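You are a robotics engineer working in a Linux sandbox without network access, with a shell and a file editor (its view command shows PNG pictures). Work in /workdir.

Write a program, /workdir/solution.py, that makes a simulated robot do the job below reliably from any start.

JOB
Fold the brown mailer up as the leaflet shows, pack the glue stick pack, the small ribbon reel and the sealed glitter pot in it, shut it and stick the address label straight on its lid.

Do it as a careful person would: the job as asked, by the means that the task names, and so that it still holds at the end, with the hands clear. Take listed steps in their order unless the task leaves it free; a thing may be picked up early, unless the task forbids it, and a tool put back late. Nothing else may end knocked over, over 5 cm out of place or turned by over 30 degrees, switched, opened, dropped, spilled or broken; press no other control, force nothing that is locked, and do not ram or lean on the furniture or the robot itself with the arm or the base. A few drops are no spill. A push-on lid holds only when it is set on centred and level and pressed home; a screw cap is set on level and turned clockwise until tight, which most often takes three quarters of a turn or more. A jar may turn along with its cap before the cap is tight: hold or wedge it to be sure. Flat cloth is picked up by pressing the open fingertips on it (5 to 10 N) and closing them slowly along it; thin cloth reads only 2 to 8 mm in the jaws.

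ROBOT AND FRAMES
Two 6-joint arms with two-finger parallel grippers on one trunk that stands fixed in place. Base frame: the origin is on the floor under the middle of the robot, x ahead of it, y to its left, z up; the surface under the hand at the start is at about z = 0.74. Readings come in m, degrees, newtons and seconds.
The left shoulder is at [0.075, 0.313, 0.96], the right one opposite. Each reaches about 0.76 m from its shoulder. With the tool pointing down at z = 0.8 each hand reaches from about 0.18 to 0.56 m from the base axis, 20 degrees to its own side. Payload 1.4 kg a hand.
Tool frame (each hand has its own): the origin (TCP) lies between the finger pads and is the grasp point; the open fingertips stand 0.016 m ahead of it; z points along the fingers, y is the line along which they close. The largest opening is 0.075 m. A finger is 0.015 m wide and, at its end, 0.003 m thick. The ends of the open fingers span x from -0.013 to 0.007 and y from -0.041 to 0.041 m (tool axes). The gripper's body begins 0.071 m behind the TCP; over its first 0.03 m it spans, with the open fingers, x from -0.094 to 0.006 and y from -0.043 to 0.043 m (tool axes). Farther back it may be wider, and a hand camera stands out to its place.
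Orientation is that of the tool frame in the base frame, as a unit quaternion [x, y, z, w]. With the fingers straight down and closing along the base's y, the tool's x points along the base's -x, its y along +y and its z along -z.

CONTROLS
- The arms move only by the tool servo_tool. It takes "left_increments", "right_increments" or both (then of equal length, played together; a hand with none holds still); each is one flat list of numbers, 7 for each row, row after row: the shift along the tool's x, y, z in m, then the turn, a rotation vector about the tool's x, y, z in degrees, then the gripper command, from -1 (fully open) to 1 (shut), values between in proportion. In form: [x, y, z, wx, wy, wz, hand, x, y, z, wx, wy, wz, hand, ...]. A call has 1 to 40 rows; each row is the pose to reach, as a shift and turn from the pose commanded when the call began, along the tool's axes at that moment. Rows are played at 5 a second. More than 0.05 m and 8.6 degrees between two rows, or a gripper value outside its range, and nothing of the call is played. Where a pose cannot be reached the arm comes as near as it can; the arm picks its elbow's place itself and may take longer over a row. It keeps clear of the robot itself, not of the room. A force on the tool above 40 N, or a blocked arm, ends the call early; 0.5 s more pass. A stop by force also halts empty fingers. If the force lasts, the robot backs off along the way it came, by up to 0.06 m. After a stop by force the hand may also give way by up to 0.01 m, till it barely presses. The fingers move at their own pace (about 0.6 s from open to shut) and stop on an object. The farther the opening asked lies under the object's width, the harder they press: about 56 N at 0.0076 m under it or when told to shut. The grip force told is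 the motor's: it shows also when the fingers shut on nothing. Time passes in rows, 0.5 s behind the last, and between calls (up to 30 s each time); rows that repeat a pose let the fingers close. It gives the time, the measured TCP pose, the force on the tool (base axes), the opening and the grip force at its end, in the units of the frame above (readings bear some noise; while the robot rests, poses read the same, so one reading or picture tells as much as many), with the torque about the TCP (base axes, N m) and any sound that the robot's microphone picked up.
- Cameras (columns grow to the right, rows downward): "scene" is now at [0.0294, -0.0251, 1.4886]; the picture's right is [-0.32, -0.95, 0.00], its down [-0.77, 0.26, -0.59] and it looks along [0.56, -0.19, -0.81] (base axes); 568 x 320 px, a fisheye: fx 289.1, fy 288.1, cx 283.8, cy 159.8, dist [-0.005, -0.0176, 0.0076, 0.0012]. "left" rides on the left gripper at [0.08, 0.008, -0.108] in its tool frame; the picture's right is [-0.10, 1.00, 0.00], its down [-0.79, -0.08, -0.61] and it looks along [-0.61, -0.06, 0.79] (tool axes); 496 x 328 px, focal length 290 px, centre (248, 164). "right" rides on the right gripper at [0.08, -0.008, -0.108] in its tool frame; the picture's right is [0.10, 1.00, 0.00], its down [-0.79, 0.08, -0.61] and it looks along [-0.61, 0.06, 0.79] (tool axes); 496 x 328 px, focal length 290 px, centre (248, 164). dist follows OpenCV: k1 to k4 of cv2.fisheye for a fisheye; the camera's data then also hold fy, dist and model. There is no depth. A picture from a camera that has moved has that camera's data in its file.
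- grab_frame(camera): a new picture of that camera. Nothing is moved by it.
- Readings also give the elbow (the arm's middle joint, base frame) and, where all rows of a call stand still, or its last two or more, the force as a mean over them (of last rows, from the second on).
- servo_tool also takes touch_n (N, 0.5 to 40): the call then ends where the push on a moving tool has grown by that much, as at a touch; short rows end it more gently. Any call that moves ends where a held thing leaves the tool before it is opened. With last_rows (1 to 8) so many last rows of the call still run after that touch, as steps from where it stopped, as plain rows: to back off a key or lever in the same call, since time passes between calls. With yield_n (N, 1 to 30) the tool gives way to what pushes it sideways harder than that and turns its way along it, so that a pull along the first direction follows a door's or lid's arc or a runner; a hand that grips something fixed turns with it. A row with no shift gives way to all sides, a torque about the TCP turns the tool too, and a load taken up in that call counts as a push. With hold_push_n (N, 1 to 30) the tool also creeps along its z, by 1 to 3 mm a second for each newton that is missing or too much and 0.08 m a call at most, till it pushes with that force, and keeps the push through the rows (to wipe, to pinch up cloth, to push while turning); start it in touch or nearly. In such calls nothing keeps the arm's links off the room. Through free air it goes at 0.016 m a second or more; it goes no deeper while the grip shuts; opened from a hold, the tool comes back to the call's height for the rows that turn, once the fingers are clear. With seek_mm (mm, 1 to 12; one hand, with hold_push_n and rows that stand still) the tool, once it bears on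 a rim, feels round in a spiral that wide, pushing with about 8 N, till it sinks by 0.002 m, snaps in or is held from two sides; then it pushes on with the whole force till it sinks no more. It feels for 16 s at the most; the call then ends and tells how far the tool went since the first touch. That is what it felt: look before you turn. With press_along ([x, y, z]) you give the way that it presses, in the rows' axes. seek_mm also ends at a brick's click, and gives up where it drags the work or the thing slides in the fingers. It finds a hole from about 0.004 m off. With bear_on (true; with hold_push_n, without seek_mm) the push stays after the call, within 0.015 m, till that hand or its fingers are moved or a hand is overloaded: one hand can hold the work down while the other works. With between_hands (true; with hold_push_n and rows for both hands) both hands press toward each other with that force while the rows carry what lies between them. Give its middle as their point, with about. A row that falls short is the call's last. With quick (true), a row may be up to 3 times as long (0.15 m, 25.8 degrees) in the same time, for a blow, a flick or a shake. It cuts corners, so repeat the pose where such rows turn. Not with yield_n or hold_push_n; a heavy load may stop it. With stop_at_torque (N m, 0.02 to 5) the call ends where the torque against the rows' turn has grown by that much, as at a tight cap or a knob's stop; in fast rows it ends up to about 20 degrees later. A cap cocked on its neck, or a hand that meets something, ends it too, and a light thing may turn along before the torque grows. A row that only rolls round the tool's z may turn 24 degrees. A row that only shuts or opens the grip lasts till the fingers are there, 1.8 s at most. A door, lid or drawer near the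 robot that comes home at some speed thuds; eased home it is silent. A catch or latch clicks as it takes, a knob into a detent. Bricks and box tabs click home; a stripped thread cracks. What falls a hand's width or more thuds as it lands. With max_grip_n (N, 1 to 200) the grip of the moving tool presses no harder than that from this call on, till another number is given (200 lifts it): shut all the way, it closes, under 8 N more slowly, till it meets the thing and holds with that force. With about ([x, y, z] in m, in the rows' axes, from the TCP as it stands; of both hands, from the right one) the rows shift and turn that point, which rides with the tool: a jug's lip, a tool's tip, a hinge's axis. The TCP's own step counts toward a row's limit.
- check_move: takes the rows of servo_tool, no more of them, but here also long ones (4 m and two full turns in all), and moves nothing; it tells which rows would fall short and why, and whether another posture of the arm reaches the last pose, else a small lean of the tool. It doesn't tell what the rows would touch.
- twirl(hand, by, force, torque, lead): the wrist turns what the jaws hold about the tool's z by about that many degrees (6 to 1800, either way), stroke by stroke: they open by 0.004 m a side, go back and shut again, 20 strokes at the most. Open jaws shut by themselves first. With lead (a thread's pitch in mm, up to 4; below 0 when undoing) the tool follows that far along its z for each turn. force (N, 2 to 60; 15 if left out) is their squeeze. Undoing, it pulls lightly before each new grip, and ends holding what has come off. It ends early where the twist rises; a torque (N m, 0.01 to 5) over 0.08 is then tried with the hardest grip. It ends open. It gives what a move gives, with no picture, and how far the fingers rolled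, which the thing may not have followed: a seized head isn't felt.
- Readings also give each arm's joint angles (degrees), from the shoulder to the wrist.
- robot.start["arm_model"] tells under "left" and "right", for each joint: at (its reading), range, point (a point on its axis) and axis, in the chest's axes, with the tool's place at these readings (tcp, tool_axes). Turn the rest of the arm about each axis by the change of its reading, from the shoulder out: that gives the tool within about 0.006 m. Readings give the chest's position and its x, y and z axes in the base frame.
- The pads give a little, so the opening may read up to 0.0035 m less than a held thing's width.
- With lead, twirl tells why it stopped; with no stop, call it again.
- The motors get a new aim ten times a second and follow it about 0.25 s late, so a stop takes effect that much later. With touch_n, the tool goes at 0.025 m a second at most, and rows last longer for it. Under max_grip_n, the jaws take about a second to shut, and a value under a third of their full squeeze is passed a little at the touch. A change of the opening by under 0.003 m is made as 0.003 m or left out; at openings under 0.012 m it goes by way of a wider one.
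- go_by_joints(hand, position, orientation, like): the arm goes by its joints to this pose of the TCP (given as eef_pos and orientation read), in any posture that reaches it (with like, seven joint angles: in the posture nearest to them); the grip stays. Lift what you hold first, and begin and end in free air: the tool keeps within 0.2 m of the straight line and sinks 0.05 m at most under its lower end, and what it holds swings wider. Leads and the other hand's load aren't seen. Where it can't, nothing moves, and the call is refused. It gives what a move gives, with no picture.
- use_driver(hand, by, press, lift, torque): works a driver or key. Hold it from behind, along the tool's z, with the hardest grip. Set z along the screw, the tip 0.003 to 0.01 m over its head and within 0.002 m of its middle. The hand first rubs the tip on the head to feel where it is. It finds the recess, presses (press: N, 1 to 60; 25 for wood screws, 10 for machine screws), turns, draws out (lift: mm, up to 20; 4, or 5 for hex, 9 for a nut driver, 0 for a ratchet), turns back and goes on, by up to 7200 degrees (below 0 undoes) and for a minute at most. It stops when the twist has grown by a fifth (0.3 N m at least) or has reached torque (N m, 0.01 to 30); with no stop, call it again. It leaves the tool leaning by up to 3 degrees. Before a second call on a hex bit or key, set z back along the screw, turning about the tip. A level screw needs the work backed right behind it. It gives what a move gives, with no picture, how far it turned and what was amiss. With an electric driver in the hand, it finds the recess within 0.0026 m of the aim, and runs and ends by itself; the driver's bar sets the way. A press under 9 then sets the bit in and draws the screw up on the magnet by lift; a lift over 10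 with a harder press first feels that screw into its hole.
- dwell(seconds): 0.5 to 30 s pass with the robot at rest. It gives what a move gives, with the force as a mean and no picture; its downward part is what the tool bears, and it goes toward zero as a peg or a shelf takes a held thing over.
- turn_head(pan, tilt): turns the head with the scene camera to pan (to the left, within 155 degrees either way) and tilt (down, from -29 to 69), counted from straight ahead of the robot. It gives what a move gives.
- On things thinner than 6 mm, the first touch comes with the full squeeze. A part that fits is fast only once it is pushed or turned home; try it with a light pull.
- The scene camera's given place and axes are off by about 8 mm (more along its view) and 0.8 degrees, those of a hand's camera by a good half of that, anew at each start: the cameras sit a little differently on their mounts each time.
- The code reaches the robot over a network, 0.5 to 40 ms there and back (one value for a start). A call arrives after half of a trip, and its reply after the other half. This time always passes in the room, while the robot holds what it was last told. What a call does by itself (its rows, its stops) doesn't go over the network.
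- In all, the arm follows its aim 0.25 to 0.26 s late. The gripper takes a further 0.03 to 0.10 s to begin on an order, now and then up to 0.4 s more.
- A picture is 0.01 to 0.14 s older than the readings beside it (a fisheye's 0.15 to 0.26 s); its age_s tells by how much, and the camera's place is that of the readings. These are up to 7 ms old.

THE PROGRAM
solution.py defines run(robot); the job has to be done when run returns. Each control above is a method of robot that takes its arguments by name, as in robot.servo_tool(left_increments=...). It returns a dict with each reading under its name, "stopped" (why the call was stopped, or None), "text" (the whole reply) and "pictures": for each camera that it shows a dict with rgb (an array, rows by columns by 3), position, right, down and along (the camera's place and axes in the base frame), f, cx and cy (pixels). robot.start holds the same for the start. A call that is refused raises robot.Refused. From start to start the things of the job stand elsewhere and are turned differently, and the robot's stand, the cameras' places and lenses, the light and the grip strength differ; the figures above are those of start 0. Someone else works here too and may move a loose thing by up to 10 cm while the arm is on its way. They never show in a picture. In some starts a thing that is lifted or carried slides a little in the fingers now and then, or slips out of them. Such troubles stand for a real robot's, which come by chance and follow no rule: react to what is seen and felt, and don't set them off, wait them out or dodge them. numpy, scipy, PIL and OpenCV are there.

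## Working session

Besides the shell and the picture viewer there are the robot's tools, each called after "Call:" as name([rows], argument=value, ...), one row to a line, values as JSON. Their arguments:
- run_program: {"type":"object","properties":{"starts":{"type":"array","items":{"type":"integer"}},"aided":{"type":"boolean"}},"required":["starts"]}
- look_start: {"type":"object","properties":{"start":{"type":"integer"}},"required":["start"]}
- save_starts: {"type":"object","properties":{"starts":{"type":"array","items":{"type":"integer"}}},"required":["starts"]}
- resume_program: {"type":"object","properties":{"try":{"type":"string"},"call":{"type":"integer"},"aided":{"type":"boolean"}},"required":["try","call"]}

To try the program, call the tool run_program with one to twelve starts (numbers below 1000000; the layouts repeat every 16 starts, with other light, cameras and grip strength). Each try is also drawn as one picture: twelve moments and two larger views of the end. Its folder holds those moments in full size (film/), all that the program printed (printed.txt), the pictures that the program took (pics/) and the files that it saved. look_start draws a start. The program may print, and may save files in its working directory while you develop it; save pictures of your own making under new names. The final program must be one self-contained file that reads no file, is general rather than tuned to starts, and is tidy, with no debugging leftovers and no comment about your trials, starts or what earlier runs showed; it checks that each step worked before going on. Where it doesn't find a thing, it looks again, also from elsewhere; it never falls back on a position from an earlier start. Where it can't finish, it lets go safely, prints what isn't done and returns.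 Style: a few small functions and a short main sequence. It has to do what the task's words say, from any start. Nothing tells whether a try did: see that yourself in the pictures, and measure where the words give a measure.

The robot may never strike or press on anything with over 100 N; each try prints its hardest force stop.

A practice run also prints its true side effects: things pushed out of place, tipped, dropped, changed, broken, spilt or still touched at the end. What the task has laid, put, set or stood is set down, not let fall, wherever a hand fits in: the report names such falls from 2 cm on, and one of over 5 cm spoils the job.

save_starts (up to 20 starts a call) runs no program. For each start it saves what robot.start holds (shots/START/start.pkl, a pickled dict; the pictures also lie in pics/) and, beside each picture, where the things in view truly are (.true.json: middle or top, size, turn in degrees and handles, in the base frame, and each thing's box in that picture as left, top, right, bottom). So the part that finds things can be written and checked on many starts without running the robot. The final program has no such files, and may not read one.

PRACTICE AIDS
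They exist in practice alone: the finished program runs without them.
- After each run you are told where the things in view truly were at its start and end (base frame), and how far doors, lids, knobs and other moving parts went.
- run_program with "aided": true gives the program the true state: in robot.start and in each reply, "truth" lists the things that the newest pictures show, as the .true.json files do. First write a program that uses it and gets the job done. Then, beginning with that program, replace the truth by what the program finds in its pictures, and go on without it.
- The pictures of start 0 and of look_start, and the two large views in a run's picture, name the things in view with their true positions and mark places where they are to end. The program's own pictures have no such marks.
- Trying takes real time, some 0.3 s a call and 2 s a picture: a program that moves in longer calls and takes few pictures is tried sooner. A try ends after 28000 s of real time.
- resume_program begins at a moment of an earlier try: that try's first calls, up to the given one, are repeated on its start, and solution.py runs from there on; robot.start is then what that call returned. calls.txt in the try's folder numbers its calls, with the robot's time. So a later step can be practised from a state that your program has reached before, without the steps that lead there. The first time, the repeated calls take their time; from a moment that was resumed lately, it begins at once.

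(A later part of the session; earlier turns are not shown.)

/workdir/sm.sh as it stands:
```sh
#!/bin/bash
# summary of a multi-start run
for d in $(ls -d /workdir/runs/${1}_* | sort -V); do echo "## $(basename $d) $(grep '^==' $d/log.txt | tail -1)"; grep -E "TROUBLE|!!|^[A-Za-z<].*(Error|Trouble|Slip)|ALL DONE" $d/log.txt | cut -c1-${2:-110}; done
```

Call:
run_program(starts=[53,69,59,75,49,60,62,58,34,36,41,45], aided=true)

```text
start 53: the program ran to its end; ended at 492 s after 262 calls; force stops 0; side effects: none; picture: runs/103_start53/film.png
truly, at the start (base frame, m): brown mailer middle [0.433, -0.063, 0.741], turned 133.0 degrees; glue stick pack middle [0.402, 0.225, 0.761], turned -56.0 degrees; brown mailer inside top [0.43, -0.065, 0.743], turned 133.0 degrees; small ribbon reel middle [0.309, 0.156, 0.761], turned -132.0 degrees; sealed glitter pot middle [0.333, 0.304, 0.765], turned -148.0 degrees; address label middle [0.361, -0.404, 0.815], turned -75.0 degrees; brown mailer right inner wall middle [0.314, 0.064, 0.741], turned to -0.0 degrees (shut 90.0, open 0.0); brown mailer right wall top middle [0.334, 0.043, 0.741], turned to -0.0 degrees (shut 90.0, open 0.0); label feeder middle [0.405, -0.391, 0.777], turned -75.0 degrees; brown mailer right outer wall middle [0.355, 0.021, 0.741], turned to -0.0 degrees (shut 90.0, open 0.0); brown mailer right front ear middle [0.416, 0.068, 0.741], turned to -0.0 degrees (shut 90.0, open 0.0); order parts board middle [0.359, 0.231, 0.746], turned -113.0 degrees; brown mailer right back ear middle [0.304, -0.037, 0.741], turned to 0.0 degrees (shut 90.0, open 0.0); brown mailer front wall middle [0.49, -0.01, 0.741], turned to 0.0 degrees (shut 90.0, open 0.0); brown mailer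 right lid wing middle [0.254, -0.099, 0.741], turned to 0.0 degrees (shut 90.0, open 0.0); brown mailer tuck flap middle [0.268, -0.218, 0.741], turned to -0.0 degrees (shut 90.0, open 0.0)
truly, at the end (base frame, m): brown mailer middle [0.355, -0.037, 0.742], turned -179.0 degrees; glue stick pack middle [0.402, 0.225, 0.761], turned -56.0 degrees; brown mailer inside top [0.355, -0.041, 0.743], turned -179.0 degrees; small ribbon reel middle [0.309, 0.156, 0.761], turned -132.0 degrees; sealed glitter pot middle [0.333, 0.304, 0.765], turned -148.0 degrees; address label middle [0.361, -0.404, 0.815], turned -75.0 degrees; brown mailer tuck flap middle [0.359, -0.263, 0.765], turned to -0.0 degrees (shut 90.0, open 0.0); brown mailer right lid wing middle [0.262, -0.193, 0.756], turned to 0.3 degrees (shut 90.0, open 0.0); brown mailer lid middle [0.358, -0.191, 0.755], turned to 0.5 degrees (shut 90.0, open 0.0); order parts board middle [0.359, 0.231, 0.746], turned -113.0 degrees; label feeder middle [0.405, -0.391, 0.777], turned -75.0 degrees; brown mailer right back ear middle [0.249, -0.115, 0.745], turned to 0.3 degrees (shut 90.0, open 0.0); brown mailer right front ear middle [0.247, 0.038, 0.742], turned to 0.0 degrees (shut 90.0, open 0.0); brown mailer back wall middle [0.357, -0.115, 0.745], turned to 7.6 degrees (shut 90.0, open 0.0); brown mailer front wall middle [0.354, 0.041, 0.742], turned to 0.3 degrees (shut 90.0, open 0.0); brown mailer left lid wing middle [0.454, -0.19, 0.756], turned to 0.1 degrees (shut 90.0, open 0.0)
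truly, parts that move: brown mailer right inner wall turns from 90 (shut) to 0 (open) degrees: -0 at the start, -1.2 to -0 on the way, -1.2 at the end; brown mailer right wall top turns from 90 (shut) to 0 (open) degrees: -0 at the start, -1 to -0 on the way, -1 at the end; brown mailer right outer wall turns from 90 (shut) to 0 (open) degrees: -0 at the start, -0 to 1.4 on the way, 0.9 at the end; brown mailer right front ear turns from 90 (shut) to 0 (open) degrees: -0 at the start, -0 to -0 on the way, 0 at the end; brown mailer right back ear turns from 90 (shut) to 0 (open) degrees: 0 at the start, 0 to 0.3 on the way, 0.3 at the end; brown mailer front wall turns from 90 (shut) to 0 (open) degrees: 0 at the start, -1.1 to 0.3 on the way, 0.3 at the end; brown mailer right lid wing turns from 90 (shut) to 0 (open) degrees: 0 at the start, 0 to 0.3 on the way, 0.3 at the end; brown mailer tuck flap turns from 90 (shut) to 0 (open) degrees: -0 at the start, -0 to -0 on the way, -0 at the end

start 69: the program ran to its end; ended at 1160 s after 672 calls; force stops 0; side effects: none; picture: runs/103_start69/film.png
truly, at the start (base frame, m): brown mailer middle [0.433, -0.063, 0.741], turned 133.0 degrees; glue stick pack middle [0.402, 0.225, 0.761], turned -56.0 degrees; brown mailer inside top [0.43, -0.065, 0.743], turned 133.0 degrees; small ribbon reel middle [0.309, 0.156, 0.761], turned -132.0 degrees; sealed glitter pot middle [0.333, 0.304, 0.765], turned -148.0 degrees; address label middle [0.361, -0.404, 0.815], turned -75.0 degrees; brown mailer right inner wall middle [0.314, 0.064, 0.741], turned to -0.0 degrees (shut 90.0, open 0.0); brown mailer right wall top middle [0.334, 0.043, 0.741], turned to -0.0 degrees (shut 90.0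, open 0.0); brown mailer right outer wall middle [0.355, 0.021, 0.741], turned to -0.0 degrees (shut 90.0, open 0.0); order parts board middle [0.359, 0.231, 0.746], turned -113.0 degrees; brown mailer right front ear middle [0.416, 0.068, 0.741], turned to -0.0 degrees (shut 90.0, open 0.0); brown mailer lid middle [0.321, -0.168, 0.741], turned to -0.0 degrees (shut 90.0, open 0.0); brown mailer right back ear middle [0.304, -0.037, 0.741], turned to 0.0 degrees (shut 90.0, open 0.0); brown mailer right lid wing middle [0.254, -0.099, 0.741], turned to 0.0 degrees (shut 90.0, open 0.0); brown mailer back wall middle [0.376, -0.116, 0.741], turned to -0.0 degrees (shut 90.0, open 0.0); brown mailer tuck flap middle [0.268, -0.218, 0.741], turned to -0.0 degrees (shut 90.0, open 0.0)
truly, at the end (base frame, m): address label middle [0.409, -0.121, 0.794], turned -87.0 degrees; label feeder middle [0.405, -0.391, 0.777], turned -75.0 degrees; order parts board middle [0.359, 0.231, 0.746], turned -113.0 degrees; brown mailer right wall top middle [0.413, -0.181, 0.794], turned to 92.9 degrees (shut 90.0, open 0.0); brown mailer right outer wall middle [0.413, -0.185, 0.768], turned to 89.5 degrees (shut 90.0, open 0.0); brown mailer right inner wall middle [0.413, -0.178, 0.768], turned to 86.3 degrees (shut 90.0, open 0.0)
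truly, parts that move: brown mailer right inner wall turns from 90 (shut) to 0 (open) degrees: -0 at the start, -5.6 to 112.8 on the way, 86.3 at the end; brown mailer right wall top turns from 90 (shut) to 0 (open) degrees: -0 at the start, -7.8 to 97.2 on the way, 92.9 at the end; brown mailer right outer wall turns from 90 (shut) to 0 (open) degrees: -0 at the start, -0.1 to 90.1 on the way, 89.5 at the end; brown mailer right front ear turns from 90 (shut) to 0 (open) degrees: -0 at the start, -21.4 to 165.5 on the way, 89.4 at the end; brown mailer lid turns from 90 (shut) to 0 (open) degrees: -0 at the start, -65.4 to 91.5 on the way, 91.4 at the end; brown mailer right back ear turns from 90 (shut) to 0 (open) degrees: 0 at the start, -58.9 to 153.9 on the way, 89.4 at the end; brown mailer right lid wing turns from 90 (shut) to 0 (open) degrees: 0 at the start, 0 to 172 on the way, 88.9 at the end; brown mailer back wall turns from 90 (shut) to 0 (open) degrees: -0 at the start, -0 to 154.8 on the way, 91.2 at the end

start 59: the program ran to its end; ended at 1164 s after 686 calls; force stops 1, the hardest at 40 N; side effects: none; picture: runs/103_start59/film.png
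truly, at the start (base frame, m): brown mailer middle [0.447, -0.06, 0.741], turned 43.0 degrees; glue stick pack middle [0.493, 0.396, 0.754], turned 174.0 degrees; brown mailer inside top [0.445, -0.057, 0.743], turned 43.0 degrees; small ribbon reel middle [0.292, 0.367, 0.761], turned -98.0 degrees; sealed glitter pot middle [0.489, 0.279, 0.765], turned 4.0 degrees; address label middle [0.387, -0.323, 0.815], turned -59.0 degrees; brown mailer right lid wing middle [0.41, 0.119, 0.741], turned to 0.0 degrees (shut 90.0, open 0.0); brown mailer tuck flap middle [0.291, 0.105, 0.741], turned to -0.0 degrees (shut 90.0, open 0.0); order parts board middle [0.393, 0.284, 0.746], turned -86.0 degrees; brown mailer lid middle [0.341, 0.052, 0.741], turned to -0.0 degrees (shut 90.0, open 0.0); brown mailer right back ear middle [0.473, 0.07, 0.741], turned to 0.0 degrees (shut 90.0, open 0.0); label feeder middle [0.426, -0.299, 0.777], turned -59.0 degrees; brown mailer back wall middle [0.394, -0.003, 0.741], turned to -0.0 degrees (shut 90.0, open 0.0); brown mailer left lid wing middle [0.271, -0.013, 0.741], turned to 0.0 degrees (shut 90.0, open 0.0); brown mailer right outer wall middle [0.531, 0.019, 0.741], turned to -0.0 degrees (shut 90.0, open 0.0); brown mailer right wall top middle [0.553, 0.04, 0.741], turned to -0.0 degrees (shut 90.0, open 0.0)
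truly, at the end (base frame, m): address label middle [0.4, -0.04, 0.794], turned -88.0 degrees; order parts board middle [0.393, 0.284, 0.746], turned -86.0 degrees; label feeder middle [0.425, -0.299, 0.777], turned -58.0 degrees
truly, parts that move: brown mailer right lid wing turns from 90 (shut) to 0 (open) degrees: 0 at the start, 0 to 172 on the way, 88.8 at the end; brown mailer tuck flap turns from 90 (shut) to 0 (open) degrees: -0 at the start, -2.8 to 138.7 on the way, 88.1 at the end; brown mailer lid turns from 90 (shut) to 0 (open) degrees: -0 at the start, -66.9 to 91.5 on the way, 91.4 at the end; brown mailer right back ear turns from 90 (shut) to 0 (open) degrees: 0 at the start, -29.5 to 151.2 on the way, 89.4 at the end; brown mailer back wall turns from 90 (shut) to 0 (open) degrees: -0 at the start, -0 to 147.2 on the way, 91.2 at the end; brown mailer left lid wing turns from 90 (shut) to 0 (open) degrees: 0 at the start, 0 to 172 on the way, 89.1 at the end; brown mailer right outer wall turns from 90 (shut) to 0 (open) degrees: -0 at the start, -0.1 to 90.5 on the way, 89.5 at the end; brown mailer right wall top turns from 90 (shut) to 0 (open) degrees: -0 at the start, -0.1 to 98.1 on the way, 87.8 at the end

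start 75: the program ran to its end; ended at 1174 s after 675 calls; force stops 0; side effects: none; picture: runs/103_start75/film.png
truly, at the start (base frame, m): brown mailer middle [0.447, -0.06, 0.741], turned 43.0 degrees; glue stick pack middle [0.493, 0.396, 0.754], turned 174.0 degrees; brown mailer inside top [0.445, -0.057, 0.743], turned 43.0 degrees; small ribbon reel middle [0.292, 0.367, 0.761], turned -98.0 degrees; sealed glitter pot middle [0.489, 0.279, 0.765], turned 4.0 degrees; address label middle [0.387, -0.323, 0.815], turned -59.0 degrees; brown mailer left back ear middle [0.317, -0.078, 0.741], turned to 0.0 degrees (shut 90.0, open 0.0); brown mailer left outer wall middle [0.364, -0.139, 0.741], turned to -0.0 degrees (shut 90.0, open 0.0); brown mailer left wall top middle [0.342, -0.16, 0.741], turned to -0.0 degrees (shut 90.0, open 0.0); brown mailer left inner wall middle [0.321, -0.179, 0.741], turned to -0.0 degrees (shut 90.0, open 0.0); brown mailer left lid wing middle [0.271, -0.013, 0.741], turned to 0.0 degrees (shut 90.0, open 0.0); brown mailer back wall middle [0.394, -0.003, 0.741], turned to -0.0 degrees (shut 90.0, open 0.0); brown mailer left front ear middle [0.422, -0.189, 0.741], turned to -0.0 degrees (shut 90.0, open 0.0); brown mailer lid middle [0.341, 0.052, 0.741], turned to -0.0 degrees (shut 90.0, open 0.0); brown mailer front wall middle [0.501, -0.116, 0.741], turned to 0.0 degrees (shut 90.0, open 0.0); label feeder middle [0.426, -0.299, 0.777], turned -59.0 degrees
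truly, at the end (base frame, m): address label middle [0.411, -0.039, 0.794], turned -87.0 degrees; label feeder middle [0.426, -0.299, 0.777], turned -59.0 degrees; order parts board middle [0.393, 0.284, 0.746], turned -86.0 degrees
truly, parts that move: brown mailer left back ear turns from 90 (shut) to 0 (open) degrees: 0 at the start, -50.8 to 155.1 on the way, 89.4 at the end; brown mailer left outer wall turns from 90 (shut) to 0 (open) degrees: -0 at the start, -0.1 to 90.5 on the way, 89.5 at the end; brown mailer left wall top turns from 90 (shut) to 0 (open) degrees: -0 at the start, -0.1 to 99 on the way, 94.8 at the end; brown mailer left inner wall turns from 90 (shut) to 0 (open) degrees: -0 at the start, -0 to 112.2 on the way, 84.4 at the end; brown mailer left lid wing turns from 90 (shut) to 0 (open) degrees: 0 at the start, 0 to 172 on the way, 90.7 at the end; brown mailer back wall turns from 90 (shut) to 0 (open) degrees: -0 at the start, -0 to 152.5 on the way, 91.2 at the end; brown mailer left front ear turns from 90 (shut) to 0 (open) degrees: -0 at the start, -25.2 to 161.5 on the way, 89.4 at the end; brown mailer lid turns from 90 (shut) to 0 (open) degrees: -0 at the start, -68.9 to 91.5 on the way, 91.4 at the end

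start 49: the program ran to its end; ended at 1077 s after 630 calls; force stops 0; side effects: none; picture: runs/103_start49/film.png
truly, at the start (base frame, m): brown mailer middle [0.471, -0.197, 0.741], turned -123.0 degrees; glue stick pack middle [0.633, 0.179, 0.761], turned -46.0 degrees; brown mailer inside top [0.474, -0.199, 0.743], turned -123.0 degrees; small ribbon reel middle [0.413, 0.123, 0.76], turned -8.0 degrees; sealed glitter pot middle [0.549, 0.278, 0.765], turned -108.0 degrees; address label middle [0.565, -0.491, 0.815], turned -65.0 degrees; brown mailer right front ear middle [0.348, -0.244, 0.741], turned to -0.0 degrees (shut 90.0, open 0.0); brown mailer right outer wall middle [0.408, -0.293, 0.741], turned to -0.0 degrees (shut 90.0, open 0.0); brown mailer right wall top middle [0.391, -0.318, 0.741], turned to -0.0 degrees (shut 90.0, open 0.0); brown mailer front wall middle [0.405, -0.154, 0.741], turned to 0.0 degrees (shut 90.0, open 0.0); brown mailer right inner wall middle [0.375, -0.342, 0.741], turned to -0.0 degrees (shut 90.0, open 0.0); brown mailer left front ear middle [0.465, -0.065, 0.741], turned to -0.0 degrees (shut 90.0, open 0.0); brown mailer right back ear middle [0.476, -0.328, 0.741], turned to 0.0 degrees (shut 90.0, open 0.0); order parts board middle [0.532, 0.213, 0.746], turned -91.0 degrees; brown mailer back wall middle [0.536, -0.239, 0.741], turned to -0.0 degrees (shut 90.0, open 0.0); brown mailer left outer wall middle [0.533, -0.1, 0.741], turned to -0.0 degrees (shut 90.0, open 0.0)
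truly, at the end (base frame, m): address label middle [0.432, -0.164, 0.794], turned -96.0 degrees; brown mailer right wall top middle [0.425, -0.228, 0.795], turned to 85.8 degrees (shut 90.0, open 0.0); brown mailer right outer wall middle [0.425, -0.232, 0.768], turned to 89.5 degrees (shut 90.0, open 0.0); brown mailer right inner wall middle [0.426, -0.225, 0.769], turned to 93.4 degrees (shut 90.0, open 0.0); label feeder middle [0.606, -0.472, 0.777], turned -65.0 degrees
truly, parts that move: brown mailer right front ear turns from 90 (shut) to 0 (open) degrees: -0 at the start, -25.4 to 159.9 on the way, 89.4 at the end; brown mailer right outer wall turns from 90 (shut) to 0 (open) degrees: -0 at the start, -0.1 to 90.5 on the way, 89.5 at the end; brown mailer right wall top turns from 90 (shut) to 0 (open) degrees: -0 at the start, -0 to 95.1 on the way, 85.8 at the end; brown mailer front wall turns from 90 (shut) to 0 (open) degrees: 0 at the start, 0 to 145.4 on the way, 89.2 at the end; brown mailer right inner wall turns from 90 (shut) to 0 (open) degrees: -0 at the start, -0 to 113.3 on the way, 93.4 at the end; brown mailer left front ear turns from 90 (shut) to 0 (open) degrees: -0 at the start, -25.4 to 155.7 on the way, 89.4 at the end; brown mailer right back ear turns from 90 (shut) to 0 (open) degrees: 0 at the start, -29.1 to 158.5 on the way, 89.4 at the end; brown mailer back wall turns from 90 (shut) to 0 (open) degrees: -0 at the start, -0 to 147.1 on the way, 91.2 at the end

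start 60: the program ran to its end; ended at 574 s after 311 calls; force stops 0; side effects: none; picture: runs/103_start60/film.png
truly, at the start (base frame, m): brown mailer middle [0.41, -0.102, 0.741], turned -108.0 degrees; glue stick pack middle [0.448, 0.138, 0.754], turned -11.0 degrees; brown mailer inside top [0.414, -0.103, 0.743], turned -108.0 degrees; small ribbon reel middle [0.347, 0.259, 0.76], turned -1.0 degrees; sealed glitter pot middle [0.562, 0.224, 0.765], turned 119.0 degrees; address label middle [0.428, -0.391, 0.815], turned -118.0 degrees; brown mailer right front ear middle [0.304, -0.18, 0.741], turned to -0.0 degrees (shut 90.0, open 0.0); brown mailer front wall middle [0.336, -0.078, 0.741], turned to 0.0 degrees (shut 90.0, open 0.0); brown mailer right outer wall middle [0.374, -0.211, 0.741], turned to -0.0 degrees (shut 90.0, open 0.0); brown mailer right wall top middle [0.365, -0.24, 0.741], turned to -0.0 degrees (shut 90.0, open 0.0); brown mailer right inner wall middle [0.355, -0.267, 0.741], turned to -0.0 degrees (shut 90.0, open 0.0); brown mailer right back ear middle [0.449, -0.228, 0.741], turned to 0.0 degrees (shut 90.0, open 0.0); brown mailer back wall middle [0.484, -0.127, 0.741], turned to -0.0 degrees (shut 90.0, open 0.0); brown mailer left front ear middle [0.371, 0.024, 0.741], turned to -0.0 degrees (shut 90.0, open 0.0); brown mailer left outer wall middle [0.446, 0.007, 0.741], turned to -0.0 degrees (shut 90.0, open 0.0); brown mailer left wall top middle [0.456, 0.035, 0.741], turned to -0.0 degrees (shut 90.0, open 0.0)
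truly, at the end (base frame, m): brown mailer middle [0.407, -0.079, 0.741], turned -92.0 degrees; glue stick pack middle [0.448, 0.138, 0.754], turned -11.0 degrees; brown mailer inside top [0.411, -0.079, 0.743], turned -92.0 degrees; small ribbon reel middle [0.347, 0.259, 0.76], turned -1.0 degrees; sealed glitter pot middle [0.562, 0.224, 0.765], turned 119.0 degrees; address label middle [0.428, -0.391, 0.815], turned -118.0 degrees; brown mailer right front ear middle [0.342, -0.184, 0.765], turned to -9.3 degrees (shut 90.0, open 0.0); brown mailer left lid wing middle [0.471, 0.009, 0.846], turned to 46.3 degrees (shut 90.0, open 0.0); brown mailer left front ear middle [0.374, 0.01, 0.771], turned to 83.7 degrees (shut 90.0, open 0.0); brown mailer right lid wing middle [0.478, -0.178, 0.842], turned to 0.2 degrees (shut 90.0, open 0.0); brown mailer right inner wall middle [0.4, -0.253, 0.742], turned to -0.1 degrees (shut 90.0, open 0.0); brown mailer left inner wall middle [0.413, 0.095, 0.742], turned to -0.0 degrees (shut 90.0, open 0.0); brown mailer right wall top middle [0.402, -0.224, 0.742], turned to 0.2 degrees (shut 90.0, open 0.0); brown mailer left wall top middle [0.412, 0.066, 0.742], turned to -0.1 degrees (shut 90.0, open 0.0); brown mailer right outer wall middle [0.403, -0.194, 0.742], turned to 0.2 degrees (shut 90.0, open 0.0); brown mailer left outer wall middle [0.411, 0.036, 0.742], turned to 0.1 degrees (shut 90.0, open 0.0)
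truly, parts that move: brown mailer right front ear turns from 90 (shut) to 0 (open) degrees: -0 at the start, -22.4 to -0 on the way, -9.3 at the end; brown mailer front wall turns from 90 (shut) to 0 (open) degrees: 0 at the start, -1 to 144.3 on the way, 76.7 at the end; brown mailer right outer wall turns from 90 (shut) to 0 (open) degrees: -0 at the start, -0 to 2.7 on the way, 0.2 at the end; brown mailer right wall top turns from 90 (shut) to 0 (open) degrees: -0 at the start, -1.4 to 0.8 on the way, 0.2 at the end; brown mailer right inner wall turns from 90 (shut) to 0 (open) degrees: -0 at the start, -0.1 to 0.3 on the way, -0.1 at the end; brown mailer right back ear turns from 90 (shut) to 0 (open) degrees: 0 at the start, -68.9 to 0.3 on the way, -37.6 at the end; brown mailer back wall turns from 90 (shut) to 0 (open) degrees: -0 at the start, -0 to 158 on the way, 80.2 at the end; brown mailer left front ear turns from 90 (shut) to 0 (open) degrees: -0 at the start, -22.4 to 160.9 on the way, 83.7 at the end

start 62: the program ran to its end; ended at 1103 s after 648 calls; force stops 1, the hardest at 40 N; side effects: none; picture: runs/103_start62/film.png
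truly, at the start (base frame, m): brown mailer middle [0.38, -0.017, 0.741], turned -87.0 degrees; glue stick pack middle [0.333, 0.278, 0.761], turned 171.0 degrees; brown mailer inside top [0.384, -0.017, 0.743], turned -87.0 degrees; small ribbon reel middle [0.367, 0.351, 0.764], turned -15.0 degrees; sealed glitter pot middle [0.476, 0.353, 0.765], turned -123.0 degrees; address label middle [0.352, -0.329, 0.815], turned -85.0 degrees; brown mailer front wall middle [0.302, -0.021, 0.741], turned to 0.0 degrees (shut 90.0, open 0.0); brown mailer right front ear middle [0.31, -0.128, 0.741], turned to -0.0 degrees (shut 90.0, open 0.0); brown mailer right outer wall middle [0.387, -0.132, 0.741], turned to -0.0 degrees (shut 90.0, open 0.0); brown mailer left inner wall middle [0.37, 0.157, 0.741], turned to -0.0 degrees (shut 90.0, open 0.0); brown mailer left front ear middle [0.297, 0.086, 0.741], turned to -0.0 degrees (shut 90.0, open 0.0); brown mailer right wall top middle [0.388, -0.161, 0.741], turned to -0.0 degrees (shut 90.0, open 0.0); brown mailer left wall top middle [0.371, 0.128, 0.741], turned to -0.0 degrees (shut 90.0, open 0.0); order parts board middle [0.454, 0.294, 0.746], turned -88.0 degrees; brown mailer right inner wall middle [0.39, -0.19, 0.741], turned to -0.0 degrees (shut 90.0, open 0.0); brown mailer left outer wall middle [0.373, 0.098, 0.741], turned to -0.0 degrees (shut 90.0, open 0.0)
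truly, at the end (base frame, m): address label middle [0.422, -0.024, 0.794], turned -89.0 degrees; label feeder middle [0.397, -0.325, 0.777], turned -85.0 degrees; order parts board middle [0.455, 0.302, 0.746], turned -91.0 degrees
truly, parts that move: brown mailer front wall turns from 90 (shut) to 0 (open) degrees: 0 at the start, 0 to 145.4 on the way, 89.3 at the end; brown mailer right front ear turns from 90 (shut) to 0 (open) degrees: -0 at the start, -25.5 to 163.9 on the way, 89.4 at the end; brown mailer right outer wall turns from 90 (shut) to 0 (open) degrees: -0 at the start, -0.1 to 90.7 on the way, 89.5 at the end; brown mailer left inner wall turns from 90 (shut) to 0 (open) degrees: -0 at the start, -0 to 109.6 on the way, 84.8 at the end; brown mailer left front ear turns from 90 (shut) to 0 (open) degrees: -0 at the start, -25.5 to 160.1 on the way, 89.4 at the end; brown mailer right wall top turns from 90 (shut) to 0 (open) degrees: -0 at the start, -0 to 84.3 on the way, 80.3 at the end; brown mailer left wall top turns from 90 (shut) to 0 (open) degrees: -0 at the start, -0.1 to 99.4 on the way, 94.4 at the end; brown mailer right inner wall turns from 90 (shut) to 0 (open) degrees: -0 at the start, -5.6 to 108.2 on the way, 98.8 at the end

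start 58: the program ran to its end; ended at 1058 s after 621 calls; force stops 1, the hardest at 40 N; side effects: order label is still touched; picture: runs/103_start58/film.png
truly, at the start (base frame, m): brown mailer middle [0.334, -0.08, 0.741], turned -132.0 degrees; glue stick pack middle [0.442, 0.246, 0.761], turned -96.0 degrees; brown mailer inside top [0.337, -0.083, 0.743], turned -132.0 degrees; small ribbon reel middle [0.218, 0.183, 0.76], turned 42.0 degrees; sealed glitter pot middle [0.372, 0.235, 0.765], turned -140.0 degrees; address label middle [0.312, -0.443, 0.815], turned -110.0 degrees; brown mailer right back ear middle [0.32, -0.211, 0.741], turned to 0.0 degrees (shut 90.0, open 0.0); brown mailer left front ear middle [0.348, 0.051, 0.741], turned to -0.0 degrees (shut 90.0, open 0.0); brown mailer back wall middle [0.392, -0.132, 0.741], turned to -0.0 degrees (shut 90.0, open 0.0); brown mailer right lid wing middle [0.386, -0.255, 0.741], turned to 0.0 degrees (shut 90.0, open 0.0); brown mailer right outer wall middle [0.257, -0.166, 0.741], turned to -0.0 degrees (shut 90.0, open 0.0); brown mailer lid middle [0.449, -0.183, 0.741], turned to -0.0 degrees (shut 90.0, open 0.0); brown mailer right wall top middle [0.238, -0.189, 0.741], turned to -0.0 degrees (shut 90.0, open 0.0); brown mailer right inner wall middle [0.218, -0.21, 0.741], turned to -0.0 degrees (shut 90.0, open 0.0); brown mailer left wall top middle [0.43, 0.028, 0.741], turned to -0.0 degrees (shut 90.0, open 0.0); brown mailer left outer wall middle [0.41, 0.006, 0.741], turned to -0.0 degrees (shut 90.0, open 0.0)
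truly, at the end (base frame, m): address label middle [0.226, -0.529, 0.922], turned -98.0 degrees; brown mailer lid middle [0.419, -0.07, 0.792], turned to 91.5 degrees (shut 90.0, open 0.0); brown mailer left wall top middle [0.41, 0.015, 0.794], turned to 94.7 degrees (shut 90.0, open 0.0); brown mailer left lid wing middle [0.412, 0.007, 0.773], turned to 89.0 degrees (shut 90.0, open 0.0); brown mailer front wall middle [0.366, -0.074, 0.768], turned to 89.3 degrees (shut 90.0, open 0.0); brown mailer tuck flap middle [0.369, -0.074, 0.767], turned to 88.0 degrees (shut 90.0, open 0.0); brown mailer left outer wall middle [0.41, 0.019, 0.768], turned to 89.5 degrees (shut 90.0, open 0.0); brown mailer back wall middle [0.469, -0.065, 0.768], turned to 91.2 degrees (shut 90.0, open 0.0); brown mailer right wall top middle [0.426, -0.154, 0.795], turned to 87.3 degrees (shut 90.0, open 0.0); brown mailer right inner wall middle [0.425, -0.151, 0.769], turned to 91.9 degrees (shut 90.0, open 0.0); brown mailer right outer wall middle [0.426, -0.158, 0.768], turned to 89.5 degrees (shut 90.0, open 0.0); label feeder middle [0.355, -0.458, 0.777], turned -110.0 degrees; order leaflet middle [0.705, -0.082, 0.873], turned -91.0 degrees; order parts board middle [0.357, 0.254, 0.746], turned -96.0 degrees
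truly, parts that move: brown mailer right back ear turns from 90 (shut) to 0 (open) degrees: 0 at the start, -49.8 to 151.7 on the way, 89.4 at the end; brown mailer left front ear turns from 90 (shut) to 0 (open) degrees: -0 at the start, -25.1 to 157.8 on the way, 89.4 at the end; brown mailer back wall turns from 90 (shut) to 0 (open) degrees: -0 at the start, -0 to 152.2 on the way, 91.2 at the end; brown mailer right lid wing turns from 90 (shut) to 0 (open) degrees: 0 at the start, 0 to 172 on the way, 88.8 at the end; brown mailer right outer wall turns from 90 (shut) to 0 (open) degrees: -0 at the start, -0.1 to 90.5 on the way, 89.5 at the end; brown mailer lid turns from 90 (shut) to 0 (open) degrees: -0 at the start, -67.1 to 91.5 on the way, 91.5 at the end; brown mailer right wall top turns from 90 (shut) to 0 (open) degrees: -0 at the start, -0 to 98.5 on the way, 87.3 at the end; brown mailer right inner wall turns from 90 (shut) to 0 (open) degrees: -0 at the start, -0 to 111.2 on the way, 91.9 at the end

start 34: the program ran to its end; ended at 1087 s after 636 calls; force stops 0; side effects: none; picture: runs/103_start34/film.png
truly, at the start (base frame, m): brown mailer middle [0.447, -0.11, 0.741], turned 163.0 degrees; glue stick pack middle [0.453, 0.117, 0.761], turned 0.0 degrees; brown mailer inside top [0.446, -0.114, 0.743], turned 163.0 degrees; small ribbon reel middle [0.348, 0.133, 0.764], turned 65.0 degrees; sealed glitter pot middle [0.504, 0.278, 0.76], turned 90.0 degrees; address label middle [0.395, -0.485, 0.815], turned -103.0 degrees; brown mailer right back ear middle [0.322, -0.153, 0.741], turned to 0.0 degrees (shut 90.0, open 0.0); brown mailer right front ear middle [0.366, -0.006, 0.741], turned to -0.0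 degrees (shut 90.0, open 0.0); brown mailer right wall top middle [0.308, -0.069, 0.741], turned to -0.0 degrees (shut 90.0, open 0.0); brown mailer right outer wall middle [0.337, -0.077, 0.741], turned to -0.0 degrees (shut 90.0, open 0.0); brown mailer right lid wing middle [0.311, -0.231, 0.741], turned to 0.0 degrees (shut 90.0, open 0.0); brown mailer right inner wall middle [0.28, -0.061, 0.741], turned to -0.0 degrees (shut 90.0, open 0.0); order parts board middle [0.436, 0.193, 0.746], turned -96.0 degrees; brown mailer back wall middle [0.425, -0.185, 0.741], turned to -0.0 degrees (shut 90.0, open 0.0); brown mailer lid middle [0.403, -0.258, 0.741], turned to -0.0 degrees (shut 90.0, open 0.0); brown mailer front wall middle [0.469, -0.036, 0.741], turned to 0.0 degrees (shut 90.0, open 0.0)
truly, at the end (base frame, m): address label middle [0.408, -0.164, 0.794], turned -88.0 degrees; label feeder middle [0.439, -0.495, 0.777], turned -103.0 degrees; brown mailer right wall top middle [0.409, -0.226, 0.794], turned to 92.3 degrees (shut 90.0, open 0.0); brown mailer right inner wall middle [0.409, -0.222, 0.769], turned to 86.9 degrees (shut 90.0, open 0.0); brown mailer front wall middle [0.354, -0.143, 0.768], turned to 89.3 degrees (shut 90.0, open 0.0); order parts board middle [0.436, 0.193, 0.746], turned -96.0 degrees; brown mailer lid middle [0.407, -0.141, 0.792], turned to 91.5 degrees (shut 90.0, open 0.0)
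truly, parts that move: brown mailer right back ear turns from 90 (shut) to 0 (open) degrees: 0 at the start, -61.9 to 147.9 on the way, 89.4 at the end; brown mailer right front ear turns from 90 (shut) to 0 (open) degrees: -0 at the start, -23.6 to 158.8 on the way, 89.4 at the end; brown mailer right wall top turns from 90 (shut) to 0 (open) degrees: -0 at the start, -0 to 94.9 on the way, 92.3 at the end; brown mailer right outer wall turns from 90 (shut) to 0 (open) degrees: -0 at the start, -0.1 to 90.4 on the way, 89.5 at the end; brown mailer right lid wing turns from 90 (shut) to 0 (open) degrees: 0 at the start, 0 to 172 on the way, 88.8 at the end; brown mailer right inner wall turns from 90 (shut) to 0 (open) degrees: -0 at the start, -0.5 to 112.1 on the way, 86.9 at the end; brown mailer back wall turns from 90 (shut) to 0 (open) degrees: -0 at the start, -0 to 155.8 on the way, 91.2 at the end; brown mailer lid turns from 90 (shut) to 0 (open) degrees: -0 at the start, -57.6 to 91.5 on the way, 91.5 at the end

start 36: the program ran to its end; ended at 1167 s after 660 calls; force stops 1, the hardest at 40 N; side effects: none; picture: runs/103_start36/film.png
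truly, at the start (base frame, m): brown mailer middle [0.392, -0.023, 0.741], turned 8.0 degrees; glue stick pack middle [0.285, 0.384, 0.761], turned 71.0 degrees; brown mailer inside top [0.392, -0.019, 0.743], turned 8.0 degrees; small ribbon reel middle [0.352, 0.276, 0.764], turned -121.0 degrees; sealed glitter pot middle [0.372, 0.421, 0.765], turned -106.0 degrees; address label middle [0.322, -0.377, 0.815], turned -59.0 degrees; label feeder middle [0.361, -0.354, 0.777], turned -59.0 degrees; brown mailer tuck flap middle [0.361, 0.202, 0.741], turned to -0.0 degrees (shut 90.0, open 0.0); order parts board middle [0.388, 0.352, 0.746], turned -79.0 degrees; brown mailer left lid wing middle [0.276, 0.117, 0.741], turned to 0.0 degrees (shut 90.0, open 0.0); brown mailer lid middle [0.371, 0.13, 0.741], turned to -0.0 degrees (shut 90.0, open 0.0); brown mailer right lid wing middle [0.466, 0.144, 0.741], turned to 0.0 degrees (shut 90.0, open 0.0); brown mailer left back ear middle [0.276, 0.038, 0.741], turned to 0.0 degrees (shut 90.0, open 0.0); brown mailer back wall middle [0.382, 0.054, 0.741], turned to -0.0 degrees (shut 90.0, open 0.0); brown mailer left front ear middle [0.297, -0.114, 0.741], turned to -0.0 degrees (shut 90.0, open 0.0); brown mailer right back ear middle [0.488, 0.067, 0.741], turned to 0.0 degrees (shut 90.0, open 0.0)
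truly, at the end (base frame, m): address label middle [0.413, -0.028, 0.794], turned -87.0 degrees; label feeder middle [0.361, -0.354, 0.777], turned -59.0 degrees; order parts board middle [0.389, 0.352, 0.746], turned -79.0 degrees
truly, parts that move: brown mailer tuck flap turns from 90 (shut) to 0 (open) degrees: -0 at the start, -4.3 to 137.4 on the way, 88 at the end; brown mailer left lid wing turns from 90 (shut) to 0 (open) degrees: 0 at the start, 0 to 172 on the way, 89.2 at the end; brown mailer lid turns from 90 (shut) to 0 (open) degrees: -0 at the start, -69.4 to 91.5 on the way, 91.5 at the end; brown mailer right lid wing turns from 90 (shut) to 0 (open) degrees: 0 at the start, 0 to 172 on the way, 88.9 at the end; brown mailer left back ear turns from 90 (shut) to 0 (open) degrees: 0 at the start, -48 to 151.5 on the way, 89.4 at the end; brown mailer back wall turns from 90 (shut) to 0 (open) degrees: -0 at the start, -0 to 151.7 on the way, 91.2 at the end; brown mailer left front ear turns from 90 (shut) to 0 (open) degrees: -0 at the start, -27.9 to 167.3 on the way, 89.4 at the end; brown mailer right back ear turns from 90 (shut) to 0 (open) degrees: 0 at the start, -48 to 155 on the way, 89.4 at the end

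start 41: the program ran to its end; ended at 1084 s after 641 calls; force stops 1, the hardest at 40 N; side effects: none; picture: runs/103_start41/film.png
truly, at the start (base frame, m): brown mailer middle [0.428, 0.02, 0.741], turned -122.0 degrees; glue stick pack middle [0.567, 0.437, 0.757], turned -169.0 degrees; brown mailer inside top [0.431, 0.018, 0.743], turned -122.0 degrees; small ribbon reel middle [0.495, 0.286, 0.764], turned 36.0 degrees; sealed glitter pot middle [0.448, 0.405, 0.765], turned 146.0 degrees; address label middle [0.488, -0.289, 0.815], turned -122.0 degrees; label feeder middle [0.527, -0.314, 0.777], turned -122.0 degrees; brown mailer left front ear middle [0.419, 0.151, 0.741], turned to -0.0 degrees (shut 90.0, open 0.0); order parts board middle [0.49, 0.346, 0.746], turned -90.0 degrees; brown mailer front wall middle [0.362, 0.061, 0.741], turned to 0.0 degrees (shut 90.0, open 0.0); brown mailer right inner wall middle [0.336, -0.128, 0.741], turned to -0.0 degrees (shut 90.0, open 0.0); brown mailer left wall top middle [0.504, 0.143, 0.741], turned to -0.0 degrees (shut 90.0, open 0.0); brown mailer left outer wall middle [0.488, 0.118, 0.741], turned to -0.0 degrees (shut 90.0, open 0.0); brown mailer left inner wall middle [0.519, 0.168, 0.741], turned to -0.0 degrees (shut 90.0, open 0.0); brown mailer right wall top middle [0.351, -0.103, 0.741], turned to -0.0 degrees (shut 90.0, open 0.0); brown mailer right back ear middle [0.436, -0.112, 0.741], turned to 0.0 degrees (shut 90.0, open 0.0)
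truly, at the end (base frame, m): address label middle [0.413, -0.013, 0.794], turned -87.0 degrees; order parts board middle [0.49, 0.346, 0.746], turned -90.0 degrees; label feeder middle [0.527, -0.314, 0.777], turned -122.0 degrees
truly, parts that move: brown mailer left front ear turns from 90 (shut) to 0 (open) degrees: -0 at the start, -27.9 to 163.4 on the way, 89.4 at the end; brown mailer front wall turns from 90 (shut) to 0 (open) degrees: 0 at the start, 0 to 146.8 on the way, 89.3 at the end; brown mailer right inner wall turns from 90 (shut) to 0 (open) degrees: -0 at the start, -0 to 110.6 on the way, 92 at the end; brown mailer left wall top turns from 90 (shut) to 0 (open) degrees: -0 at the start, -0 to 99.1 on the way, 94.3 at the end; brown mailer left outer wall turns from 90 (shut) to 0 (open) degrees: -0 at the start, -0.1 to 90.5 on the way, 89.5 at the end; brown mailer left inner wall turns from 90 (shut) to 0 (open) degrees: -0 at the start, -0 to 109.6 on the way, 84.9 at the end; brown mailer right wall top turns from 90 (shut) to 0 (open) degrees: -0 at the start, -0.1 to 98.8 on the way, 87.3 at the end; brown mailer right back ear turns from 90 (shut) to 0 (open) degrees: 0 at the start, -58 to 150.8 on the way, 89.4 at the end

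start 45: the program ran to its end; ended at 1166 s after 677 calls; force stops 1, the hardest at 40 N; side effects: none; picture: runs/103_start45/film.png
truly, at the start (base frame, m): brown mailer middle [0.459, -0.019, 0.741], turned 58.0 degrees; glue stick pack middle [0.516, 0.359, 0.761], turned 117.0 degrees; brown mailer inside top [0.456, -0.017, 0.743], turned 58.0 degrees; small ribbon reel middle [0.42, 0.268, 0.761], turned 2.0 degrees; sealed glitter pot middle [0.349, 0.375, 0.765], turned 128.0 degrees; address label middle [0.439, -0.329, 0.815], turned -97.0 degrees; label feeder middle [0.484, -0.334, 0.777], turned -97.0 degrees; order parts board middle [0.389, 0.352, 0.746], turned -73.0 degrees; brown mailer left inner wall middle [0.368, -0.167, 0.741], turned to -0.0 degrees (shut 90.0, open 0.0); brown mailer left wall top middle [0.383, -0.142, 0.741], turned to -0.0 degrees (shut 90.0, open 0.0); brown mailer left outer wall middle [0.399, -0.117, 0.741], turned to -0.0 degrees (shut 90.0, open 0.0); brown mailer left front ear middle [0.468, -0.151, 0.741], turned to -0.0 degrees (shut 90.0, open 0.0); brown mailer left back ear middle [0.338, -0.07, 0.741], turned to 0.0 degrees (shut 90.0, open 0.0)
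truly, at the end (base frame, m): address label middle [0.421, -0.041, 0.794], turned -87.0 degrees; order parts board middle [0.39, 0.352, 0.746], turned -73.0 degrees; label feeder middle [0.484, -0.334, 0.777], turned -97.0 degrees
truly, parts that move: brown mailer left inner wall turns from 90 (shut) to 0 (open) degrees: -0 at the start, -0 to 112.3 on the way, 84.5 at the end; brown mailer left wall top turns from 90 (shut) to 0 (open) degrees: -0 at the start, -0.1 to 99.4 on the way, 94.7 at the end; brown mailer left outer wall turns from 90 (shut) to 0 (open) degrees: -0 at the start, -0.1 to 90.5 on the way, 89.5 at the end; brown mailer left front ear turns from 90 (shut) to 0 (open) degrees: -0 at the start, -26.2 to 164.9 on the way, 89.4 at the end; brown mailer left back ear turns from 90 (shut) to 0 (open) degrees: 0 at the start, -51 to 153.9 on the way, 89.4 at the end; brown mailer back wall turns from 90 (shut) to 0 (open) degrees: -0 at the start, -0 to 152.6 on the way, 91.3 at the end; brown mailer lid turns from 90 (shut) to 0 (open) degrees: -0 at the start, -66.6 to 91.5 on the way, 91.4 at the end; brown mailer right back ear turns from 90 (shut) to 0 (open) degrees: 0 at the start, -51 to 150.8 on the way, 89.4 at the end
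```

```bash
cd /workdir; ./sm.sh 103 130
```

```text
## 103_start34 == s18: call 634, t=0 s, real 2084 s
   TROUBLE the glitter pot was missed
   TROUBLE inner
ALL DONE
## 103_start36 == s18: call 658, t=0 s, real 2224 s
   !! a move ended early: stopped in row 1 (right hand): the force on the tool passed its limit at 40 N (the readings are from aft
   TROUBLE a move ended early: stopped in row 1 (right hand): the force on the tool passed its limit at 40 N (the readings are fro
   TROUBLE inner
ALL DONE
## 103_start41 == s18: call 639, t=0 s, real 2193 s
   TROUBLE the glue stick pack was missed
   TROUBLE inner
ALL DONE
## 103_start45 == s18: call 675, t=0 s, real 2294 s
   !! a move ended early: stopped in row 28 (right hand): the force on the tool passed its limit at 40 N (the readings are from af
   TROUBLE a move ended early: stopped in row 28 (right hand): the force on the tool passed its limit at 40 N (the readings are fr
   TROUBLE inner
ALL DONE
## 103_start49 == s18: call 628, t=0 s, real 2122 s
   TROUBLE inner
ALL DONE
## 103_start53 == s0: call 46, t=0 s, real 104 s
   TROUBLE the back did not stay bent
   TROUBLE the back did not stay bent
<run_path>.Trouble: the back did not stay bent
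## 103_start58 == s17: call 573, t=0 s, real 1948 s
   TROUBLE a move ended early: stopped in row 1 (right hand): the force on the tool passed its limit at 40 N (the readings are fro
   !! a pose is out of reach {'right': [-260, -256]}
   TROUBLE a pose is out of reach
   !! a pose is out of reach {'right': [-273, -269]}
<run_path>.Trouble: a pose is out of reach
## 103_start59 == s18: call 684, t=0 s, real 2196 s
   !! a move ended early: stopped in row 16 (right hand): the force on the tool passed its limit at 40 N (the readings are from af
   TROUBLE a move ended early: stopped in row 16 (right hand): the force on the tool passed its limit at 40 N (the readings are fr
   TROUBLE the glue stick pack was missed
   TROUBLE inner
ALL DONE
## 103_start60 == s4: call 233, t=0 s, real 770 s
   TROUBLE the back did not stay bent
   TROUBLE the left back ear did not stay bent
   TROUBLE the left back ear did not stay bent
<run_path>.Trouble: the left back ear did not stay bent
## 103_start62 == s18: call 646, t=0 s, real 2257 s
   !! a move ended early: stopped in row 16 (right hand): the force on the tool passed its limit at 40 N (the readings are from af
   TROUBLE a move ended early: stopped in row 16 (right hand): the force on the tool passed its limit at 40 N (the readings are fr
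   TROUBLE inner
ALL DONE
## 103_start69 == s18: call 670, t=0 s, real 2308 s
   TROUBLE inner
ALL DONE
## 103_start75 == s18: call 673, t=0 s, real 2242 s
   TROUBLE inner
ALL DONE
```

```bash
cd /workdir && sed -n '/-- 0 starting/,$p' runs/103_start53/log.txt | cut -c1-150 | sed -E "s/ 74[01]\) / /; s/ t0 / /" | head -80
```

```text
-- 0 starting the walls
47 come_down: r(-142 -76 11) e(2 4 -3) F(-0 -0 0) w0 | (433 -63 133 
49 turn_flat_blank: r(-145 -84 2) e(-2 -4 4) F(1 2 1) w0 | (433 -63 133 
50 turn_flat_blank: r(-137 -79 3) e(-2 1 1) F(-4 -0 2) w0 | (408 -44 742) 142 
51 let_go: r(-137 -79 64) e(-2 1 2) F(1 2 -0) w0 | (408 -44 742) 142 
55   look scene FAIL n238 0.11  (361 -9 171)  | (408 -44 742) 142 
58   look scene ok n240 0.93  (410 -42 142)  | (408 -44 742) 142 
59 come_down: r(-186 61 13) e(0 1 -0) F(-0 -0 1) w0 | (408 -44 742) 142 
61 turn_flat_blank: r(-185 60 1) e(1 -0 2) F(2 1 3) w0 | (408 -44 742) 142 
62 turn_flat_blank: r(-183 51 1) e(2 1 0) F(2 3 4) w0 | (407 -13 742) 158 
63 let_go: r(-189 51 63) e(-4 -0 2) F(0 -0 0) w0 | (407 -13 742) 158 
67   look scene ok n238 0.93  (408 -11 159)  | (407 -13 742) 158 
68 come_down: l(-36 -119 16) e(1 1 3) F(1 0 2) w0 | (407 -13 742) 158 
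70 turn_flat_blank: l(-36 -120 -1) e(2 1 1) F(5 -1 2) w0 | (407 -13 742) 158 
71 turn_flat_blank: l(-37 -105 -1) e(1 6 -0) F(1 -2 3) w0 | (392 -40 742) 156 
72 let_go: l(-38 -113 59) e(-1 -3 -2) F(-1 0 -1) w0 | (392 -40 742) 156 
76   look scene ok n237 0.93  (393 -37 156)  | (392 -40 742) 156 
77 come_down: r(-181 58 12) e(2 1 -2) F(2 1 -1) w0 | (392 -40 742) 156 
80 turn_flat_blank: r(-185 57 2) e(-2 -0 4) F(-0 -1 1) w0 | (392 -40 742) 156 
81 turn_flat_blank: r(-180 41 4) e(3 -6 3) F(1 1 0) w0 | (392 -33 742) 160 
82 let_go: r(-188 47 62) e(-5 -0 0) F(1 0 -0) w0 | (392 -33 742) 160 
86   look scene ok n236 0.94  (393 -29 160)  | (392 -33 742) 160 
87 come_down: l(73 -121 12) e(-2 -0 0) F(0 1 1) w0 | (392 -33 742) 160 
89 turn_flat_blank: l(75 -121 -2) e(1 0 1) F(2 -1 2) w0 | (392 -33 742) 160 
90 turn_flat_blank: l(75 -108 -1) e(2 3 0) F(-1 -2 2) w0 | (371 -60 742) 168 
91 let_go: l(73 -113 58) e(-1 -2 -2) F(-0 0 -2) w0 | (371 -60 742) 168 
95   look scene ok n237 0.90  (373 -56 168)  | (371 -60 742) 168 
96 come_down: r(-165 60 13) e(0 2 0) F(-2 0 1) w0 | (371 -60 742) 168 
99 turn_flat_blank: r(-166 57 1) e(-1 -1 3) F(1 1 0) w0 | (371 -60 742) 168 
100 turn_flat_blank: r(-164 41 1) e(1 -7 0) F(2 1 1) w0 | (355 -37 742) -179 
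101 let_go: r(-167 48 64) e(-2 -0 3) F(1 0 -1) w0 | (355 -37 742) -179 
106   look scene ok n239 0.86  (357 -34 181)  | (355 -37 742) -179 
107 come_down: r(35 81 14) e(3 -2 -3) F(2 1 0) w0 | (355 -37 742) -179 
110 press: r(31 88 -1) e(-1 6 -5) F(1 0 18) w0 | (355 -37 742) -179 
111 lift_edge: l(33 -102 14) e(3 -0 1) F(0 -1 0) w30 | (355 -37 742) -179 
113 lift_edge: l(33 -104 0) e(3 -3 4) F(0 0 4) w30 | (355 -37 742) -179 
114 lift_edge: l(22 13 123) e(-8 24 -13) F(2 -2 0) w30 | (355 -37 747) -179 t6 back=6 Rtop=-1
115 lift_edge: l(31 -73 131) e(1 -1 -1) F(3 -2 -1) w30 | (355 -37 747) -179 t7 
117 press: r(31 91 -0) e(-1 8 -5) F(1 -0 17) w0 | (355 -38 748) -179 t8 back=7
118 lift_edge: l(31 -104 14) e(1 -3 0) F(-1 1 2) w30 | (355 -37 747) -179 t6 back=6
120 lift_edge: l(32 -103 0) e(2 -1 4) F(2 -1 5) w30 | (355 -37 742) -179 back=0
121 lift_edge: l(24 17 125) e(-6 29 -10) F(-3 0 0) w30 | (355 -38 747) -179 t7 back=6
122 lift_edge: l(27 -73 130) e(-3 -1 -2) F(0 -2 -1) w30 | (355 -38 747) -179 t7 
124 press: r(32 91 -0) e(-1 8 -5) F(1 -1 18) w0 | (355 -38 748) -179 t8 back=8
125 lift_edge: l(31 -99 15) e(1 2 1) F(-1 -0 0) w30 | (355 -38 747) -179 t6 back=6
127 lift_edge: l(30 -101 0) e(-0 1 4) F(1 0 2) w30 | (355 -38 742) -179 t1 back=0
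128 lift_edge: l(23 18 124) e(-7 30 -11) F(1 -2 -0) w30 | (355 -38 747) -179 t7 back=6 front=-1
129 lift_edge: l(29 -73 133) e(-1 -1 0) F(-1 2 -0) w30 | (355 -38 747) -179 t7 
131 press: r(32 91 -0) e(-1 8 -5) F(-0 0 18) w0 | (355 -38 748) -179 t7 
132 lift_edge: l(30 -102 12) e(0 -0 -2) F(1 -0 1) w30 | (355 -38 746) -179 t5 back=5
134 lift_edge: l(31 -101 0) e(1 0 4) F(0 0 3) w30 | (355 -38 742) -179 back=0
135 lift_edge: l(26 15 127) e(-4 26 -8) F(4 -4 -1) w30 | (355 -38 747) -179 t6 back=6
136 lift_edge: l(31 -72 131) e(1 0 -1) F(2 -2 -1) w30 | (355 -38 747) -179 t6 
138 let_go: r(32 84 99) e(-1 2 5) F(-0 -1 -1) w0 | (355 -37 742) -179 
140 start_front_wall: l(34 -82 18) e(2 3 1) F(1 -1 0) w0 r(33 6 33) e(0 -1 -2) F(0 -0 1) w0 | (355 -37 742) -179 
142 press: r(34 11 -1) e(1 4 -5) F(0 -1 18) w0 | (355 -37 -179 back=7 front=0
143 start_front_wall: l(28 -70 36) e(-4 12 15) F(-0 -0 -2) w0 | (355 -37 -179 
144 bear: l(27 -84 19) e(-6 12 15) F(-1 0 0) w0 | (355 -37 -179 
145 bear: l(28 -81 22) e(-5 13 14) F(-1 0 -1) w0 | (355 -37 -179 
146 wait 1 | (355 -37 -179 
147 start_front_wall: l(32 -141 66) e(-0 -6 0) F(-2 0 -1) w0 | (355 -37 -179 
149 let_go: r(33 10 93) e(0 2 -1) F(0 -0 -2) w0 | (355 -37 742) -179 
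155   look scene ok n238 0.87  (357 -34 181) back=7~1 | (355 -37 742) -179 
155   look left ok n187 0.91 dtip(-0 1 -1) (357 -34 181) back=7~0 | (355 -37 742) -179 
155   look right ok n137 0.96 dtip(0 -0 -0) (357 -34 181) back=7~0 | (355 -37 742) -179 
155 SURVEY back 27>7/7 front 23>-0/0 cpu0.8
   TROUBLE the back did not stay bent
160   look scene ok n239 0.86  (357 -34 182) back=7~1 | (355 -37 742) -179 
160   look left ok n194 0.92 dtip(-0 1 -0) (357 -34 182) back=7~0 | (355 -37 742) -179 
160   look right ok n137 0.96 dtip(-0 -0 -0) (357 -34 182) back=7~0 | (355 -37 742) -179 
160 SURVEY back 7>7/7 front -0>-0/0 cpu0.8
161 come_down: r(29 82 22) e(-4 -0 5) F(2 -0 1) w0 | (355 -37 742) -179 
163 press: r(32 85 -1) e(-0 3 -5) F(1 1 21) w0 | (355 -38 748) -179 t8 
164 lift_edge: l(32 -98 14) e(2 3 1) F(1 -2 -0) w30 | (355 -38 747) -179 t6 back=6 Router=1
166 lift_edge: l(31 -102 0) e(1 0 4) F(2 -1 4) w30 | (355 -38 742) -179 back=0
167 lift_edge: l(23 15 125) e(-7 27 -11) F(3 -3 -1) w30 | (355 -38 748) -179 t7 back=7 front=-1
168 lift_edge: l(26 -75 131) e(-4 -3 -1) F(2 -1 -1) w30 | (355 -38 748) -179 t7 
170 press: r(32 84 -1) e(-0 2 -5) F(-1 1 20) w0 | (355 -38 748) -179 t7 
171 lift_edge: l(31 -103 14) e(1 -1 1) F(2 -1 1) w30 | (355 -38 747) -179 t6 
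173 lift_edge: l(32 -102 -0) e(2 -1 3) F(1 -2 4) w30 | (355 -38 742) -179 back=0
```

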